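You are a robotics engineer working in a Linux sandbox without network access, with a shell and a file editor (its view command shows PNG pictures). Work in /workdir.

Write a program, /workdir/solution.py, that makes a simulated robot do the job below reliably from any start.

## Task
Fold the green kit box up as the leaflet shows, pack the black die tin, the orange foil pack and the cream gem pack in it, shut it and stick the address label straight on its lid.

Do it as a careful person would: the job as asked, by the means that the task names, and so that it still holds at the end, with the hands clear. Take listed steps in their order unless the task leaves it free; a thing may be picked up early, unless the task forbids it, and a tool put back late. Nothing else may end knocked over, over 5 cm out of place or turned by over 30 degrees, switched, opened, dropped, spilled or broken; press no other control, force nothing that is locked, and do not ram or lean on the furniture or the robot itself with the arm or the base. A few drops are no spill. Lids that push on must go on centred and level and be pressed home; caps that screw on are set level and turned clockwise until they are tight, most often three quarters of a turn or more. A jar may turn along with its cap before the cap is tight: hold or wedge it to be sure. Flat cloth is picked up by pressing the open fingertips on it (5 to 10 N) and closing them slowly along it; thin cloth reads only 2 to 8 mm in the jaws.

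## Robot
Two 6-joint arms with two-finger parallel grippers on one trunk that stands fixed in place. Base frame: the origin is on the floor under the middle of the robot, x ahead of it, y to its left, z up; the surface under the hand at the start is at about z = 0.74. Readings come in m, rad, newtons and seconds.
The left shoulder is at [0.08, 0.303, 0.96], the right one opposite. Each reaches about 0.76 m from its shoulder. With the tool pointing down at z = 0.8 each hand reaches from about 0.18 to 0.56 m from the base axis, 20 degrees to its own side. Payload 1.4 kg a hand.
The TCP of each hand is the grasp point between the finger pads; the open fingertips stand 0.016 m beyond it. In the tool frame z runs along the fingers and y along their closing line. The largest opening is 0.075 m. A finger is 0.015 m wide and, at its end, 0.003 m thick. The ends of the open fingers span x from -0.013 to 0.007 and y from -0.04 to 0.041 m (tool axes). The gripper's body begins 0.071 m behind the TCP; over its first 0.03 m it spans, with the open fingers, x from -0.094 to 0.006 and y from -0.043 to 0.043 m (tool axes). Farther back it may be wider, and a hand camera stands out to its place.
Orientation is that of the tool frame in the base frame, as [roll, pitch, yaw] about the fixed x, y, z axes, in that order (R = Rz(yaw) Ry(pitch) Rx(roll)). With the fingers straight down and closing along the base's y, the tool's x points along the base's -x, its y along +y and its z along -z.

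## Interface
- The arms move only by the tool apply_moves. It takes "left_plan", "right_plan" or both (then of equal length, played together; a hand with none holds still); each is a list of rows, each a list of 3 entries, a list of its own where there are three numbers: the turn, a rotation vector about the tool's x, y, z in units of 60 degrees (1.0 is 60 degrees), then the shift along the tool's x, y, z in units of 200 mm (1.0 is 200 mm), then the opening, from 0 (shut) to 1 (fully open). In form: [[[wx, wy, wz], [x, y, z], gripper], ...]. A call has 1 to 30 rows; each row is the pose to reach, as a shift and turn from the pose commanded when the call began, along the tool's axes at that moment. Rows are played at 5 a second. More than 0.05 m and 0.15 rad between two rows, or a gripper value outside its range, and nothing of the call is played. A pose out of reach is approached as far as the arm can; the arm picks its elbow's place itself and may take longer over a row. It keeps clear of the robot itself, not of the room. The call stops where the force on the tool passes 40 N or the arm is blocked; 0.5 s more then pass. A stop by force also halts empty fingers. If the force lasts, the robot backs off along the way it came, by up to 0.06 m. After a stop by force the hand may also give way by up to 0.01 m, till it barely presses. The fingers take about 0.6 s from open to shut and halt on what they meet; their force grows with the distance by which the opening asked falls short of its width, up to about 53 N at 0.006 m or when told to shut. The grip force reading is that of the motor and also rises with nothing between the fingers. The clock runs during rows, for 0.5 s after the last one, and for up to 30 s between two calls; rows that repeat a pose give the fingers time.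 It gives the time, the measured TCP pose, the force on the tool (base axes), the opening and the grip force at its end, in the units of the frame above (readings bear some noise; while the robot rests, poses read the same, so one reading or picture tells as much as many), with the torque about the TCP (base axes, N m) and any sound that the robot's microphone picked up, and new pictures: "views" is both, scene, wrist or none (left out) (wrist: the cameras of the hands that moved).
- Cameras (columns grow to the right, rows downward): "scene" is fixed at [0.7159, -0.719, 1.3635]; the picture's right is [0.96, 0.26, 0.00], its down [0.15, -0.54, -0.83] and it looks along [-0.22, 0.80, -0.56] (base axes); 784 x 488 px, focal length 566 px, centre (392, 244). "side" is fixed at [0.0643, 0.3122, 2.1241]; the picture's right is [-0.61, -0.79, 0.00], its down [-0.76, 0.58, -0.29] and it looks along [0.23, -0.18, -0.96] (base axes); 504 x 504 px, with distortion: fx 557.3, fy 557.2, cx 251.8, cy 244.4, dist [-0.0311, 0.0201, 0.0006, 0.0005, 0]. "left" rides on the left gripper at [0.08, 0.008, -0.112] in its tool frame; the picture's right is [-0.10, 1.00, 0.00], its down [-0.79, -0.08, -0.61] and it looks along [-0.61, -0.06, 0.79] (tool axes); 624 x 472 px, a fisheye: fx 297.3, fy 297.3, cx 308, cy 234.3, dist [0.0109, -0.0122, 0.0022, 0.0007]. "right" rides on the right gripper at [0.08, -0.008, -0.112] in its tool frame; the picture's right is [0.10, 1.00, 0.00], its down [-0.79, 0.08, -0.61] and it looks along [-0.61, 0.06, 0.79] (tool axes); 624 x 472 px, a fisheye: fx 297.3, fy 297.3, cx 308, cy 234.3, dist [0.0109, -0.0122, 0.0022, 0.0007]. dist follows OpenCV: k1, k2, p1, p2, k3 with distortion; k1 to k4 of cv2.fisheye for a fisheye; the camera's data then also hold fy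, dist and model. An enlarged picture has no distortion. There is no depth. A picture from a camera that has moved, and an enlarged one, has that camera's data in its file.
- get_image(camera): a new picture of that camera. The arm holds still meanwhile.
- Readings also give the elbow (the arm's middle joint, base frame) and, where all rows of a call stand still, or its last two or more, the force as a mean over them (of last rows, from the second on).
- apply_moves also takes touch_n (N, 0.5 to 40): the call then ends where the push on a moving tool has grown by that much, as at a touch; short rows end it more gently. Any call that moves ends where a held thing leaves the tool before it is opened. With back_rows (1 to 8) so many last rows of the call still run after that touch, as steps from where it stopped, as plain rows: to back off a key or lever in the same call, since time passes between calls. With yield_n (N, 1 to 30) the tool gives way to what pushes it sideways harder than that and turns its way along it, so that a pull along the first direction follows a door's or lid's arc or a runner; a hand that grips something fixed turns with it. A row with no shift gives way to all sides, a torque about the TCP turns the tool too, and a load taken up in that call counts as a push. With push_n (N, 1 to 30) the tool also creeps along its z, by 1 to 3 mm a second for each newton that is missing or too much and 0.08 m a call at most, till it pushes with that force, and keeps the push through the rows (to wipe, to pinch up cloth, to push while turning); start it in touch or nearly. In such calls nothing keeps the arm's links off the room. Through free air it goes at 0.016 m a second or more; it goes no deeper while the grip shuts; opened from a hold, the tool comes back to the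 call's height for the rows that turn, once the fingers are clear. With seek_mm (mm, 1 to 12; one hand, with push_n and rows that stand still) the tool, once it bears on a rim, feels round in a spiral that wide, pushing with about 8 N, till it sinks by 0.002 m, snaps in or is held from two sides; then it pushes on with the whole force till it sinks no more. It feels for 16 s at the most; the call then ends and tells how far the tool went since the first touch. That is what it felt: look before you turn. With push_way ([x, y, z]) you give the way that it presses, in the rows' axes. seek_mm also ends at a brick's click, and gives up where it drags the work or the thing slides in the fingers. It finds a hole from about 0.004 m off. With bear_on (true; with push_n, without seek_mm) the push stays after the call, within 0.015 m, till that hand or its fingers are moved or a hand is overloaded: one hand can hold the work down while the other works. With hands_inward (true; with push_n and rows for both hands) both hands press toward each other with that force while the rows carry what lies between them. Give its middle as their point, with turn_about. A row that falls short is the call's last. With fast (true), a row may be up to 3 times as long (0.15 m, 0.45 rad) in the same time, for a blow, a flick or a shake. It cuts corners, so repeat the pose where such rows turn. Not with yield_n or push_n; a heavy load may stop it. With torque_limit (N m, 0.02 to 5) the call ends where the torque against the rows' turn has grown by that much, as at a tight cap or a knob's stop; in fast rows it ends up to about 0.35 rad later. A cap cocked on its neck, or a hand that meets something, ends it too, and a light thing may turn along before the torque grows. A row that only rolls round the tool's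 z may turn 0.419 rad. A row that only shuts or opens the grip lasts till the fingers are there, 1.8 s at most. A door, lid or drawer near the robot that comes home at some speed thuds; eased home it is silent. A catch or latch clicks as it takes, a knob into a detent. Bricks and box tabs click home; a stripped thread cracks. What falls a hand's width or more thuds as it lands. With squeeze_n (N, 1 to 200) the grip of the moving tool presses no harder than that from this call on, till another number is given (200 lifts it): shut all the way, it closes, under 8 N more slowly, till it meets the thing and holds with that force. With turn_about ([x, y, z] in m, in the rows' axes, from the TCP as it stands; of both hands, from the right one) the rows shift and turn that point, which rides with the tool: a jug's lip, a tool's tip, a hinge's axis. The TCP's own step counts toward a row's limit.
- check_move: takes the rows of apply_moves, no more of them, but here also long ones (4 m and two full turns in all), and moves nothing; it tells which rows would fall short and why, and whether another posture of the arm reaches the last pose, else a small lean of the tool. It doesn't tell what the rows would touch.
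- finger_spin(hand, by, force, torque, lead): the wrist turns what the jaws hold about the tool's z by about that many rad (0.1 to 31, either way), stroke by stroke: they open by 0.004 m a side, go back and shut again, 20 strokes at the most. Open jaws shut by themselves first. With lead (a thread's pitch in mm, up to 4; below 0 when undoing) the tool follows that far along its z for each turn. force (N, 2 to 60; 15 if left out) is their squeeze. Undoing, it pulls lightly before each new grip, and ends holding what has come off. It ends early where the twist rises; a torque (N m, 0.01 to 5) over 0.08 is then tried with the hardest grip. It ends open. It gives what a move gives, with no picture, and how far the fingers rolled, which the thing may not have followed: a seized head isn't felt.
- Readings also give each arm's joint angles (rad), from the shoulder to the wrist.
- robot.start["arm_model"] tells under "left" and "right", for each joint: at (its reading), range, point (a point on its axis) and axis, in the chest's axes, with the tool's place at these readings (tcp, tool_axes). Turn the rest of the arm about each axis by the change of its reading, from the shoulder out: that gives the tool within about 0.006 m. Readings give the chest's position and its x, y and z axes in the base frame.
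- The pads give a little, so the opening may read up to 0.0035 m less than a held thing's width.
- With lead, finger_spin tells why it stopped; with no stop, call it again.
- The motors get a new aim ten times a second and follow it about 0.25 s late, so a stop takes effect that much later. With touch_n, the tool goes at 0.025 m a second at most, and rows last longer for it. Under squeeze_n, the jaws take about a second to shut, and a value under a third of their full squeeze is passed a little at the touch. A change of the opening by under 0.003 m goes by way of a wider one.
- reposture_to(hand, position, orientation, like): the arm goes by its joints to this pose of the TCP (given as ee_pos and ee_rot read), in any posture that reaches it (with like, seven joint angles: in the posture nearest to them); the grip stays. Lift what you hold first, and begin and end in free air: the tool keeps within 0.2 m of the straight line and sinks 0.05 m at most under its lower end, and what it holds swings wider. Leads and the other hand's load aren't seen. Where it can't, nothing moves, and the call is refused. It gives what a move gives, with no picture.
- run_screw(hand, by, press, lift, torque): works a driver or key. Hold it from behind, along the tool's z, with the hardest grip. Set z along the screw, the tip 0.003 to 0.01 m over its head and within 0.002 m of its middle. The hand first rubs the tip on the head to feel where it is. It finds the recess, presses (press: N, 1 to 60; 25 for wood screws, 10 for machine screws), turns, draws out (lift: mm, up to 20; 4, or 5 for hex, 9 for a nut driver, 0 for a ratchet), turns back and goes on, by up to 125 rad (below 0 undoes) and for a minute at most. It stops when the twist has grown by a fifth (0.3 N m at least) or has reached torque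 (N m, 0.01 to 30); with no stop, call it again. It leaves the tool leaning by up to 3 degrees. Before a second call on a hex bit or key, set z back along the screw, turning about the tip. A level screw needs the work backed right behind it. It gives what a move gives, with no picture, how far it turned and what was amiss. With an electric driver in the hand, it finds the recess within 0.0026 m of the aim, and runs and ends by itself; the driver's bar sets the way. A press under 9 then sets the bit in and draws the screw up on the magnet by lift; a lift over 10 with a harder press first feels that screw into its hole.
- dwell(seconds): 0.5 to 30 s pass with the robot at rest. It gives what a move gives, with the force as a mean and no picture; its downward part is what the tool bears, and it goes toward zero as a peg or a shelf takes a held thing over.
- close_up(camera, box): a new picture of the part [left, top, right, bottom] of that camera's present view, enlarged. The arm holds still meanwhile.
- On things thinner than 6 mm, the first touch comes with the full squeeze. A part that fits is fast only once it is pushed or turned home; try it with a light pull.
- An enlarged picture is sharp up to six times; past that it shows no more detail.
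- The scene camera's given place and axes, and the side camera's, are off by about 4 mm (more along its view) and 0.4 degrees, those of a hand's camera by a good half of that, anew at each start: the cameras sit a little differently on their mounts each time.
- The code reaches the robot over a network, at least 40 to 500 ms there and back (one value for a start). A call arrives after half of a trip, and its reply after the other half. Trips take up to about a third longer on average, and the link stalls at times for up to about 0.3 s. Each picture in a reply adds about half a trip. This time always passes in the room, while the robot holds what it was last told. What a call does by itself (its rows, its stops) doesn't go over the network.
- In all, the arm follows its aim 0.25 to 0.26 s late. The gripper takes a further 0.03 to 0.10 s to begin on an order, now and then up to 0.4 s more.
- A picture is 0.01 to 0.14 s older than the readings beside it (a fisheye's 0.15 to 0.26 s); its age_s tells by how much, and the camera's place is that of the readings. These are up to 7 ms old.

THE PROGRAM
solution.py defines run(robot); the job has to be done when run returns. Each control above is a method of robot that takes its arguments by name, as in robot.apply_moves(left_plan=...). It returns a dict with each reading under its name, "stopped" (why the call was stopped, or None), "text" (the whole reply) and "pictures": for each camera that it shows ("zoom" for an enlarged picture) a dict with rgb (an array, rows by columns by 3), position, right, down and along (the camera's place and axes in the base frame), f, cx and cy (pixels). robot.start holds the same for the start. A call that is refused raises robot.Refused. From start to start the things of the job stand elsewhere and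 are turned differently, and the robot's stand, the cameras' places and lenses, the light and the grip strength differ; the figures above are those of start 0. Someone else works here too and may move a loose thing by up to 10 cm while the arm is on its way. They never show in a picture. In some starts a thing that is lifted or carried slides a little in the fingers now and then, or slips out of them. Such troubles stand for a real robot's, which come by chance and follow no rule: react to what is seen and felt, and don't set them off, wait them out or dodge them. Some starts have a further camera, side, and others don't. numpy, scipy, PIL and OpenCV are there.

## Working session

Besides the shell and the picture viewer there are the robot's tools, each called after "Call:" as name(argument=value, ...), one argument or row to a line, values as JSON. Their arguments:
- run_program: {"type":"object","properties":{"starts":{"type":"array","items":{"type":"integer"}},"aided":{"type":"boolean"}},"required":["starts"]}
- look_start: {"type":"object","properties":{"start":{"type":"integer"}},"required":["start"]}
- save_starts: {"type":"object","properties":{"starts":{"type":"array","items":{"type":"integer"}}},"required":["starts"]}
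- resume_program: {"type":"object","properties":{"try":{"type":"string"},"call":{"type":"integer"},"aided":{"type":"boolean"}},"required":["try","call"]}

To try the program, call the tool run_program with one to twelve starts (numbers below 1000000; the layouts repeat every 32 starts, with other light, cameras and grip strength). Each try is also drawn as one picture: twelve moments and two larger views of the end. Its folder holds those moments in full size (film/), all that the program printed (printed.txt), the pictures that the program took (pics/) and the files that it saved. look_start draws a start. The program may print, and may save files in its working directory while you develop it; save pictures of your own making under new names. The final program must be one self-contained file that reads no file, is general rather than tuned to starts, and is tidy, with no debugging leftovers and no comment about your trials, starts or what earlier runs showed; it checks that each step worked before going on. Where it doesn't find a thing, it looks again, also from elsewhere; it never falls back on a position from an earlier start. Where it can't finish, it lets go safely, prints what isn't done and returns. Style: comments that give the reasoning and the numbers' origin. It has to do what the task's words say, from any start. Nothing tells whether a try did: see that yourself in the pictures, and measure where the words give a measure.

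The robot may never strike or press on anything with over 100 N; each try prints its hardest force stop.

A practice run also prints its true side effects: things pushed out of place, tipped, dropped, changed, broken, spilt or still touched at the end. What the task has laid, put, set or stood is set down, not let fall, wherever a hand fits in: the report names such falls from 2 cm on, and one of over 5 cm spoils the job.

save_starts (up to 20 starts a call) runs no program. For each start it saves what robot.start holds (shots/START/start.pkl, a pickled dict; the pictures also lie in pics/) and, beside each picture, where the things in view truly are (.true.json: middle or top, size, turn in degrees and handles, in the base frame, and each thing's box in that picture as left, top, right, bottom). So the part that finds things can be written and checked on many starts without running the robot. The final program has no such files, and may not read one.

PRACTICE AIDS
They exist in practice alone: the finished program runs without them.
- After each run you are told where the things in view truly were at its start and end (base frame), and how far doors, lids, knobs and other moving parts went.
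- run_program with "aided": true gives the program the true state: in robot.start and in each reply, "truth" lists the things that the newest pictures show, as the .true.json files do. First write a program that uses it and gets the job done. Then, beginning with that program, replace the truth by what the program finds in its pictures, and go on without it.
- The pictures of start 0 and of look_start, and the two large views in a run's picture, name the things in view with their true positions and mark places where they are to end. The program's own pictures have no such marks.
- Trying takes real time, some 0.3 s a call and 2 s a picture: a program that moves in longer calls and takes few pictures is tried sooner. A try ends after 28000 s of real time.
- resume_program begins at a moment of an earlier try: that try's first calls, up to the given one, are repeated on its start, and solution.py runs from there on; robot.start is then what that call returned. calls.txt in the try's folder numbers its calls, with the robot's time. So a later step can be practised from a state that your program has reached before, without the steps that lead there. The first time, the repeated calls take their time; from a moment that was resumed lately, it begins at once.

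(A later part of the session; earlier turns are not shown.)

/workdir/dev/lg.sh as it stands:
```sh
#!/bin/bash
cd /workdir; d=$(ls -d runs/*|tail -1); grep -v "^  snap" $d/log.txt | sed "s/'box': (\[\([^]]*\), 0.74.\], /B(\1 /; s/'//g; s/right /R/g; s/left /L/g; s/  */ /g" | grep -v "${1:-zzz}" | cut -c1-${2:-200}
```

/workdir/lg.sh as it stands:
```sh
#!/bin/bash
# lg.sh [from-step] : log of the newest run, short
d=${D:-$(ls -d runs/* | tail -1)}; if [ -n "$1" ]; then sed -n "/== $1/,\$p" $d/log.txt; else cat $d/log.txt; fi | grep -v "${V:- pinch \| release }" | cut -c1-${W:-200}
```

```bash
cd /workdir && W=300 ./lg.sh
```

```text
(20, 540) [ 37.7 -25.6 -32.2] [-0.  -0.3 -0.1] [-0.4 -2.  -1.2]
(20, 560) [ 43.8 -35.8 -28. ] [-0.5  0.6 -0.6] [-0.5 -1.  -1.5]
(20, 570) [ 47.4 -42.  -25.3] [-0.3  0.2 -0.4] [-0.5 -1.7 -1.4]
(20, 580) [ 51.6 -49.7 -21.9] [-0.4  0.4 -0.6] [-0.5 -1.6 -1. ]
(20, 585) [ 54.2 -54.5 -19.7] [-0.5  0.8 -0.8] [-0.6 -1.6 -0.9]
(20, 590) [ 57.4 -60.7 -16.8] [-1.3  2.3 -1.6] [-0.5 -0.5 -0.6]
(20, 594) [ 56.9 -59.4 -18.4] [-0.9  1.9 -1. ] [-0.   1.2  0.2]
(20, 597) [ 59.4 -64.3 -16.1] [-1.9  3.8 -2.6] [-0.7 -0.9  0.1]
(20, 580) [ 51.6 -49.7 -21.9] [-0.2  0.9  0.2] [0.9 4.6 1.7]
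(20, 560) [ 43.8 -35.8 -28. ] [-0.  -0.4 -0. ] [-0.5 -2.6 -1.7]
  back [ 14.2   8.7 -42.9] [-0.1  0.5  0. ] [0.4 3.  0.8]
('jump', 570) [ 47.4 -42.  -25.3] [-0.7  1.2 -1. ] [-0.4  0.1 -0.2]
  later [ 47.4 -42.  -25.3] [-0.6  1.1 -0.9] [-0.4 -0.1 -0.3]
  back [ 14.2   8.7 -42.9] [ 0.1 -0.3  0.6] [ 0.3  0.6 -0.8]
('jump', 580) [ 51.6 -49.7 -21.9] [-0.3  0.3 -0.3] [-0.3 -0.8 -1.1]
  later [ 51.6 -49.7 -21.9] [-0.3  0.4 -0.5] [-0.5 -1.6 -1.1]
  back [ 14.2   8.7 -42.9] [ 0.1 -0.5  0.5] [ 0.  -1.2 -1.7]
('jump', 588) [ 56.  -57.9 -18.1] [-0.5  0.1 -0.9] [-1.3 -5.1 -3.4]
  later [ 56.  -57.9 -18.1] [ 0.1 -0.5 -0.1] [-0.5 -2.3 -1.2]
  back [ 14.2   8.7 -42.9] [ 0.1 -0.3  0.7] [ 0.5  1.4 -0.9]
('jump', 594) [ 56.9 -59.4 -18.4] [-1.1  1.4 -1.4] [-1.1 -3.5 -2.6]
  later [ 56.9 -59.4 -18.4] [-1.   2.2 -1. ] [0.2 2.3 0.8]
  back [ 14.2   8.7 -42.9] [ 0.1 -0.6  0.6] [ 0.1 -0.9 -1.4]
('jump', 598) [ 56.4 -58.3 -20.1] [ 2.6 -6.   2.2] [-1.2 -8.4 -2.4]
  later [ 56.4 -58.3 -20.1] [ 3.1 -6.4  3.1] [-0.2 -4.4 -0.2]
('vert', 480) [ 47.5 -42.4  -5.1] [ 0.1 -0.4 -1.4] [-1.6 -6.9  0.4]
('vert', 500) [ 50.3 -48.   -5.4] [-0.1 -0.1 -1.9] [-2.1 -8.4  0.1]
('vert', 520) [ 53.7 -54.5  -5.2] [-0.6  1.5 -3.1] [-2.2 -8.5  3.3]
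('vert', 531) [ 54.9 -56.9  -6.1] [ 0.1  0.2 -3.5] [ -3.2 -14.    3.6]
== exp call 33 t 48
```

```bash
cd /workdir; wc -l src/*; cat mk.sh sm.sh lg.sh; cat solution.py
```

```text
  108 src/1_geo.py
  317 src/2_arm.py
  371 src/3_see.py
  361 src/4_job.py
  305 src/5_fold.py
  178 src/6_pack.py
  103 src/7_shut.py
  148 src/8_label.py
   16 src/9_run.py
 1907 total
#!/bin/bash
cd /workdir; cat src/[0-9]*.py > prog.py; mkdir -p bak; cp prog.py bak/$(date +%H%M%S).py; python -c "import prog"
#!/bin/bash
# sm.sh N : one-screen summary of the newest N runs
for d in $(ls -d runs/* | tail -${1:-1}); do echo "## $d $(grep -c ' look ' $d/log.txt) looks, $(grep -c '^drag' $d/log.txt) drags; $(grep '^==' $d/log.txt | awk '{printf "%s:%s ",substr($2,1,8),$4}')"; grep -h 'STOP\|FAILED\|REFUSED\|^target\|^cal' $d/log.txt | cut -c1-${W:-230}; done
#!/bin/bash
# lg.sh [from-step] : log of the newest run, short
d=${D:-$(ls -d runs/* | tail -1)}; if [ -n "$1" ]; then sed -n "/== $1/,\$p" $d/log.txt; else cat $d/log.txt; fi | grep -v "${V:- pinch \| release }" | cut -c1-${W:-200}
import sys; sys.path[:0]=['/workdir','/workdir/dev']
from devjob import *
class D(Dev):
    def exp(s):
        a=s.right; s.verbose=False
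        def rep(t): print(t,a.joints(a.command)[0][1:4],a.joints(a.reading)[0][1:4]-a.joints(a.command)[0][1:4],difference(a.command,a.reading)[[1,3,5]])
        G=lambda x,lean=20: aim(np.eye(4),(x,-300,180),(-lean,0),-X)
        for x in(540,560,570,580,585,590,594,597,580,560):
            s.go({a:[G(x)]},rest=1); rep((20,x))
        for x in(570,580,588,594,598):
            s.go({a:[G(440)]},rest=1); rep('  back'); s.go({a:[G(x)]},rest=1); rep(('jump',x)); s.rig.wait(1); rep('  later')
        for x in(480,500,520,531):
            s.go({a:[G(400,0)]},rest=1); s.go({a:[G(x,0)]},rest=1); rep(('vert',x))
def run(robot): drive(robot,D,['exp'])
```

```bash
cd /workdir; cat src/1_geo.py src/2_arm.py
```

```text
"""Fold the green kit box, pack its three goods, shut it and label its lid.

Lengths are in mm, angles in degrees and forces in N. The world is the robot's base frame
with z counted from the table top. The box's own frame has its origin in the middle of its
floor, x along its length and y toward its lid; the box is worked with its lid away from the
robot, so that its x points to the robot's right.

The arms are soft and their readings are some degrees off, so the program first measures both
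arms against the flat blank. From then on a model of the box, a tree of panels and creases, is
fitted to the pictures after every step: it says where the box has drifted and whether the
step took.
"""
import re

import cv2
import numpy as np

TABLE = 740.0  # height of the table top in the base frame
X, Y, Z = np.eye(3)


class Unfinished(Exception):
    """A step cannot be done; the text says which."""


class Blocked(Unfinished):
    """A move was stopped by force, or a pose is out of reach."""


class Dropped(Unfinished):
    """What a hand carried has left its fingers."""


# ---------------------------------------------------------------------------- geometry

def sin(angle):
    return np.sin(np.radians(angle))


def cos(angle):
    return np.cos(np.radians(angle))


def atan(y, x):
    return np.degrees(np.arctan2(y, x))


def wrap(angle):
    return (angle + 180) % 360 - 180


def norm(v):
    return np.linalg.norm(v, axis=-1)


def unit(v):
    v = np.asarray(v, float)
    return v / np.maximum(norm(v), 1e-9)[..., None]


def rotation(vector):
    return cv2.Rodrigues(np.radians(np.asarray(vector, float)))[0]


def rotation_vector(matrix):
    return np.degrees(cv2.Rodrigues(np.ascontiguousarray(matrix[:3, :3]))[0].ravel())


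def pose(matrix=np.eye(3), place=(0, 0, 0)):
    result = np.eye(4)
    result[:3, :3], result[:3, 3] = matrix, place
    return result


def flat_pose(x, y, yaw, z=0):
    return pose(rotation(Z * yaw), (x, y, z))


def yaw_of(frame):
    return atan(frame[1, 0], frame[0, 0])


def inverse(frame):
    return pose(frame[:3, :3].T, -frame[:3, :3].T @ frame[:3, 3])


def carry(frame, points):
    return np.asarray(points, float) @ frame[:3, :3].T + frame[:3, 3]


def twist(step, about=np.zeros(3)):
    """The motion that turns by step[:3] about a point and shifts by step[3:]."""
    turn = rotation(step[:3])
    return pose(turn, about - turn @ about + step[3:])


def difference(a, b):
    """The turn and the shift from pose a to pose b, in the axes of a."""
    step = inverse(a) @ b
    return np.r_[rotation_vector(step), step[:3, 3]]


def grid(xs, ys, z=0):
    """Points of a level plane, as a picture with x down its rows and y along them."""
    x, y = np.meshgrid(xs, ys, indexing='ij')
    return np.stack([x, y, np.full(x.shape, z)], -1).astype(float)


# ---------------------------------------------------------------------------- the arms

# The links as robot.start["arm_model"] gives them, with the upper arm upright, the forearm
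# level and the fingers down: the step from each joint to the next, and the next one's axis.
LINKS = [((0, 0, 0), Z), ((20, 0, 220), Y), ((0, 0, 264), Y),
         ((245, 0, 60), Y), ((0, 0, -74), X), ((0, 0, 0), Z)]
WRIST = np.array([-44, 0, -166.3])  # where the last two axes meet, in the tool frame
FLANGE = inverse(pose(np.diag([-1., 1, -1]), WRIST))
# The joints' ranges from that posture, less 2 degrees so that no row ends at a stop.
LOWEST = np.array([-140, -86, -86, -176, -86, -116])
HIGHEST = np.array([140, 116, 83, -4, 86, 116])
# N mm a degree, measured by pressing on the table. The wrist is the soft part: a fingertip
# gives way sideways by 3.5 mm a newton.
STIFFNESS = np.radians([370, 370, 370, 19, 16, 12]) * 1000
TIP = (0, 0, 16)  # the end of the shut fingers, in the tool frame
PALM = (6, 0, -64)  # the edge of the rack between the fingers' roots
JAWS = 75  # the largest opening

# Balls that cover a hand, as x, y, z and radius in the tool frame. They tell what the robot
# hides in a picture. A finger's y counts from its pad.
FINGER_BALLS = np.array([(0, 1, 10, 9), (-7, 3, -3, 15), (-14, 6, -19, 22),
                         (-9, 15, -46, 25), (-42, 12, -44, 22), (-72, 12, -58, 22)], float)
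BODY_BALLS = np.array([(-16, 26, -80, 27), (-16, -26, -80, 27), (-70, 26, -80, 30),
                       (-70, -26, -80, 30), (-44, 0, -120, 42), (-44, 0, -170, 48),
                       (20, 0, -128, 17), (52, 0, -128, 17), (94, 0, -126, 32)], float)

# What separates an arm's readings from the truth, and how large each part may be expected to
# be: the joints' zeros, their sag per N m, their play, the turn and shift of the arm's foot
# and those of its camera's mount (the last from the task's "good half" of 0.4 deg and 4 mm).
ZEROS, SAG, PLAY, FOOT, MOUNT = (slice(i, i + 6) for i in range(0, 30, 6))
ERROR_SIZES = np.repeat([2, 2, 0.3, 0.3, 0.3, 0.3, 0.4, 4, 0.2, 2], 3)


def camera_pose(picture):
    axes = np.array([picture[axis] for axis in ('right', 'down', 'along')]).T
    return pose(rotation(rotation_vector(axes)), np.array(picture['position']) * 1000 - Z * TABLE)


class Goal:
    """A true tool pose with an opening, and the force that a point of the tool is to exert."""

    def __init__(self, tool, width=None, force=(0, 0, 0), point=TIP):
        self.tool, self.width = tool, width
        self.force, self.point = np.array(force, float), np.array(point, float)

    def but(self, **changes):
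        return Goal(**{**vars(self), **changes})

    def shifted(self, shift):
        return self.but(tool=pose(place=shift) @ self.tool)

    def backed(self, distance):
        return self.shifted(-self.tool[:3, 2] * distance)

    def toward(self, other, part):
        step = difference(self.tool, other.tool) * part
        share = part if self.force.any() and other.force.any() else float(other.force.any())
        return Goal(self.tool @ twist(step), self.width + (other.width - self.width) * part,
                    self.force + (other.force - self.force) * part,
                    self.point + (other.point - self.point) * share)


class Arm:
    """One arm: its kinematics, its errors, its last readings and what it was last told."""

    def __init__(self, name, reply):
        self.name = name
        self.side = 1 if name == 'right' else -1  # its side along the box's x
        self.foot = np.array([60, -300 * self.side, 0.])
        self.errors = np.zeros(len(ERROR_SIZES))
        self.read(reply)
        self.mount = inverse(self.reading) @ camera_pose(reply['pictures'][name])
        self.settle()

    def read(self, reply):
        roll, pitch, yaw = np.degrees(reply[self.name + '_ee_rot'])
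        self.reading = pose(rotation(Z * yaw) @ rotation(Y * pitch) @ rotation(X * roll),
                            np.array(reply[self.name + '_ee_pos']) * 1000 - Z * TABLE)
        self.width = reply[self.name + '_width'] * 1000
        self.force = np.array(reply[self.name + '_wrist_force'])

    def settle(self):
        """At the start and after a stop the robot's command is about where the tool stands."""
        width = self.goal.width if hasattr(self, 'goal') else min(self.width, JAWS)
        self.command, self.goal, self.synced = self.reading, Goal(self.tool, width), False

    @property
    def tool(self):
        return self.truth(self.reading)

    def chain(self, joints):
        """The tool's pose, and each joint's place and axis."""
        turn, place, places, axes = np.eye(3), self.foot, [], []
        for (step, axis), angle in zip(LINKS, joints):
            place = place + turn @ step
            places.append(place)
            axes.append(turn @ axis)
            turn = turn @ rotation(axis * angle)
        return pose(turn, place) @ FLANGE, np.array(places), np.array(axes)

    def joints(self, tool):
        """The joint angles for a tool pose, and by how much it is out of reach (0 if not)."""
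        wrist = carry(tool, WRIST) - self.foot
        swing = atan(wrist[1], wrist[0])
        fingers = rotation(-Z * swing) @ tool[:3, 2]
        pitch, yaw = atan(-fingers[0], -fingers[2]), np.degrees(np.arcsin(fingers[1].clip(-1, 1)))
        (out, _, up), (_, _, upper), (ahead, _, crank), (_, _, drop) = (s for s, _ in LINKS[1:5])
        x = np.hypot(*wrist[:2]) - out - drop * sin(pitch)
        z = wrist[2] - up - drop * cos(pitch)
        fore = np.hypot(ahead, crank)
        span = (x * x + z * z - upper ** 2 - fore ** 2) / (2 * upper * fore)
        bend = np.degrees(np.arccos(np.clip(span, -1, 1)))
        shoulder = atan(x, z) - atan(fore * sin(bend), upper + fore * cos(bend))
        elbow = bend - atan(ahead, crank)
        hand = rotation(Z * swing) @ rotation(Y * pitch) @ rotation(X * yaw)
        roll = yaw_of(hand.T @ tool[:3, :3] @ FLANGE[:3, :3].T)
        joints = np.array([swing, shoulder, elbow, pitch - shoulder - elbow, yaw, roll])
        excess = np.maximum(0, np.maximum(LOWEST - joints, joints - HIGHEST)).sum()
        return joints, excess + 100 * max(0, span - 0.98)

    def posture(self, reading):
        """The joint angles at a reading, and the torques of the arm's own weight in N m."""
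        joints = self.joints(reading)[0]
        tool, places, axes = self.chain(joints)
        # Rough masses of a light arm, each with the last joint that carries it. The fitted
        # sag takes up their scale.
        masses = [((places[1] + places[2]) / 2, 0.6, 1), (places[2], 0.6, 1),
                  ((places[2] + places[3]) / 2, 0.5, 2), (places[3], 0.45, 2),
                  (places[4], 0.8, 3), (carry(tool, (-30, 0, -90)), 0.6, 5)]
        torques = np.zeros(6)
        for place, mass, last in masses:
            lever = place - places
            turning = axes[:, 1] * lever[:, 0] - axes[:, 0] * lever[:, 1]
            torques[:last + 1] += 0.00981 * mass * turning[:last + 1]
        return joints, torques

    def bent(self, posture, errors):
        """The true tool pose in a posture."""
        joints, torques = posture
        joints = (joints + errors[ZEROS] + errors[SAG] * torques
                  + errors[PLAY] * np.tanh(torques / 0.1))
        return twist(errors[FOOT], self.foot + Z * 180) @ self.chain(joints)[0]

    def truth(self, reading):
        return self.bent(self.posture(reading), self.errors)

    def reading_for(self, tool):
        """What the arm reads when its tool truly has this pose."""
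        reading = tool
        for _ in range(3):
            posture = self.posture(reading)
            reading = tool @ inverse(self.bent(posture, self.errors)) @ self.chain(posture[0])[0]
        return reading

    def reaches(self, *goals, spare=0):
        """Whether these goals are in reach, with so many degrees to spare in each joint."""
        postures = (self.joints(self.reading_for(goal.tool)) for goal in goals)
        return all(excess == 0 and np.minimum(joints - LOWEST, HIGHEST - joints).min() >= spare
                   for joints, excess in postures)

    def command_for(self, goal):
        """The pose to command for a goal: corrected, within reach, and set off by its force."""
        reading = self.reading_for(goal.tool)
        point = carry(reading, goal.point)
        joints, excess = self.joints(reading)
        # At the edge of its reach the tool leans about its working point, by 25 degrees at most.
        across = rotation(Z * joints[0]) @ Y
        for _ in range(25):
            if excess == 0:
                break
            leans = [twist(np.r_[way * axis, 0, 0, 0], point) @ reading
                     for axis in (across, Z) for way in (1, -1)]
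            reading = min(leans, key=lambda lean: self.joints(lean)[1])
            joints, excess = self.joints(reading)
        if excess:
            raise Blocked(f'the {self.name} arm does not reach {point.round()}')
        # The joints are springs: a force comes from commanding each one past its place.
        _, places, axes = self.chain(joints)
        torques = (axes * np.cross(point - places, goal.force)).sum(1)
        return self.chain(np.clip(joints + torques / STIFFNESS, LOWEST - 1, HIGHEST + 1))[0]

    def balls(self, goal=None):
        """Centres and radii of balls that cover the arm, as it stands or at a goal."""
        tool, width = (goal.tool, goal.width) if goal else (self.tool, self.width)
        finger = FINGER_BALLS + (0, width / 2, 0, 0)
        hand = np.vstack([finger, finger * (1, -1, 1, 1), BODY_BALLS])
        _, places, axes = self.chain(self.joints(self.reading_for(tool))[0])
        links = [places[i] + (places[i + 1] - places[i]) * part
                 for i in (1, 2) for part in np.linspace(0, 1, 6)]
        links = np.array(links + [places[4] + axes[4] * 66])  # and the wrist's motor
        return (np.vstack([carry(tool, hand[:, :3]), links]),
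                np.r_[hand[:, 3], np.full(len(links), 55)])


class Rig:
    """Both arms, moved together through goals in true poses."""

    def __init__(self, robot):
        self.robot = robot
        self.left, self.right = Arm('left', robot.start), Arm('right', robot.start)
        self.arms = (self.left, self.right)
        self.scene_error = np.eye(4)
        self.clicks, self.still = 0, True

    def other(self, arm):
        return self.left if arm is self.right else self.right

    def call(self, control, **arguments):
        reply = getattr(self.robot, control)(**arguments)
        self.still = control == 'dwell'
        for arm in self.arms:
            arm.read(reply)
        heard = re.search(r'heard:(.*)', reply['text'])
        self.clicks += heard[1].count('click') if heard else 0
        return reply

    def wait(self, seconds):
        self.call('dwell', seconds=seconds)

    def rows(self, paths, step):
        """Cut paths into rows that the robot takes: for each its leg, goals and commands."""
        goals = {arm: arm.goal for arm in paths}
        rows = [(0, goals, {arm: arm.command for arm in paths})]
        for leg in range(max(map(len, paths.values()))):
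            ends = {arm: path[min(leg, len(path) - 1)] for arm, path in paths.items()}
            ends = {arm: end if end.width is not None else end.but(width=goals[arm].width)
                    for arm, end in ends.items()}
            gaps = [difference(goals[arm].tool, ends[arm].tool) for arm in paths]
            count = max(max(norm(gap[3:]) / step, norm(gap[:3]) / 7.5) for gap in gaps)
            parts = list(np.linspace(0, 1, max(1, int(np.ceil(count - 1e-6))) + 1)[1:])
            done = 0
            while parts:
                between = {arm: goals[arm].toward(ends[arm], parts[0]) for arm in paths}
                commands = {arm: arm.command_for(between[arm]) for arm in paths}
                gaps = [difference(rows[-1][2][arm], commands[arm]) for arm in paths]
                # A row may span 50 mm and 8.6 degrees; a change of force counts toward that.
                if all(norm(gap[3:]) < 49 and norm(gap[:3]) < 8.5 for gap in gaps):
                    rows.append((leg, between, commands))
                    done = parts.pop(0)
                elif parts[0] - done > 1e-3:
                    parts.insert(0, (done + parts[0]) / 2)
                else:
                    raise Blocked('a path leaves the reach of its arm')
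            goals = ends
        return rows[1:]

    def play(self, rows, options):
        """Play rows; if the robot stops, give the reason and the leg that it was on."""
        for first in range(0, len(rows), 30):
            batch, plans = rows[first:first + 30], {}
            for _, goals, commands in batch:
                for arm, command in commands.items():
                    step = difference(arm.command, command)
                    plans.setdefault(arm.name + '_plan', []).append(
                        [(step[:3] / 60).tolist(), (step[3:] / 200).tolist(),
                         float(np.clip(goals[arm].width / JAWS, 0, 1))])
            reply = self.call('apply_moves', **plans, **options)
            row = re.search(r'in row (\d+)', reply['text']) if reply['stopped'] else None
            leg, goals, commands = batch[min(int(row[1]), len(batch)) - 1 if row else -1]
            for arm in commands:
                arm.goal, arm.command = goals[arm], commands[arm]
            if reply['stopped']:
                for arm in self.arms:
                    arm.settle()
                return reply['stopped'], leg
            # The robot keeps clear of itself by falling short of a row. A little does no harm.
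            for arm in commands:
                short = re.search(arm.name + ' hand out of reach.*', reply['text'])
                if short and re.search(rf'\b{len(batch)}\b[^.\d]', short[0]):
                    arm.command, arm.synced = arm.reading, False
                    if norm(difference(arm.tool, arm.goal.tool)[3:]) > 15:
                        arm.settle()
                        return short[0], leg
        return None, None

    def go(self, paths, step=40, rest=0, carrying=False, **options):
        """Move arms along their lists of goals, by step mm a row, then rest for some rows."""
        holding = {arm: [arm.goal] for arm in self.arms if arm not in paths}
        for _ in range(4):
            rows = self.rows(paths, step)
            stop, leg = self.play(rows + rows[-1:] * rest, options)
            if stop is None:
                return
            if 'left the tool' not in stop:
                break
            if carrying:
                raise Dropped(stop)
            # Card that slides out of the jaws also ends a call. Go on from there, and renew
            # the push of the other hand, which any stop takes away.
            paths = {**{arm: path[min(leg, len(path) - 1):] for arm, path in paths.items()},
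                     **holding}
        raise Blocked(stop)

    def sync(self, arm):
        """In free air, command a pose outright, since rows only count from the last command."""
        if arm.synced:
            return
        matrix, place = arm.command[:3, :3], (arm.command[:3, 3] + Z * TABLE) / 1000
        angles = [atan(matrix[2, 1], matrix[2, 2]), -np.degrees(np.arcsin(matrix[2, 0])),
                  yaw_of(matrix)]
        try:
            reply = self.call('reposture_to', hand=arm.name, position=place.tolist(),
                              orientation=np.radians(angles).tolist())
        except self.robot.Refused:
            return
        arm.synced = not reply['stopped']

    def view(self, camera):
        if not self.still:  # a picture is older than its readings, so let the arms come to rest
            self.wait(0.5)
        picture = self.robot.get_image(camera=camera)['pictures'][camera]
        arm = {arm.name: arm for arm in self.arms}.get(camera)
        if arm:  # a picture comes without readings, but its camera's place is one
            arm.reading = camera_pose(picture) @ inverse(arm.mount)
        return View(picture, self, arm)
```

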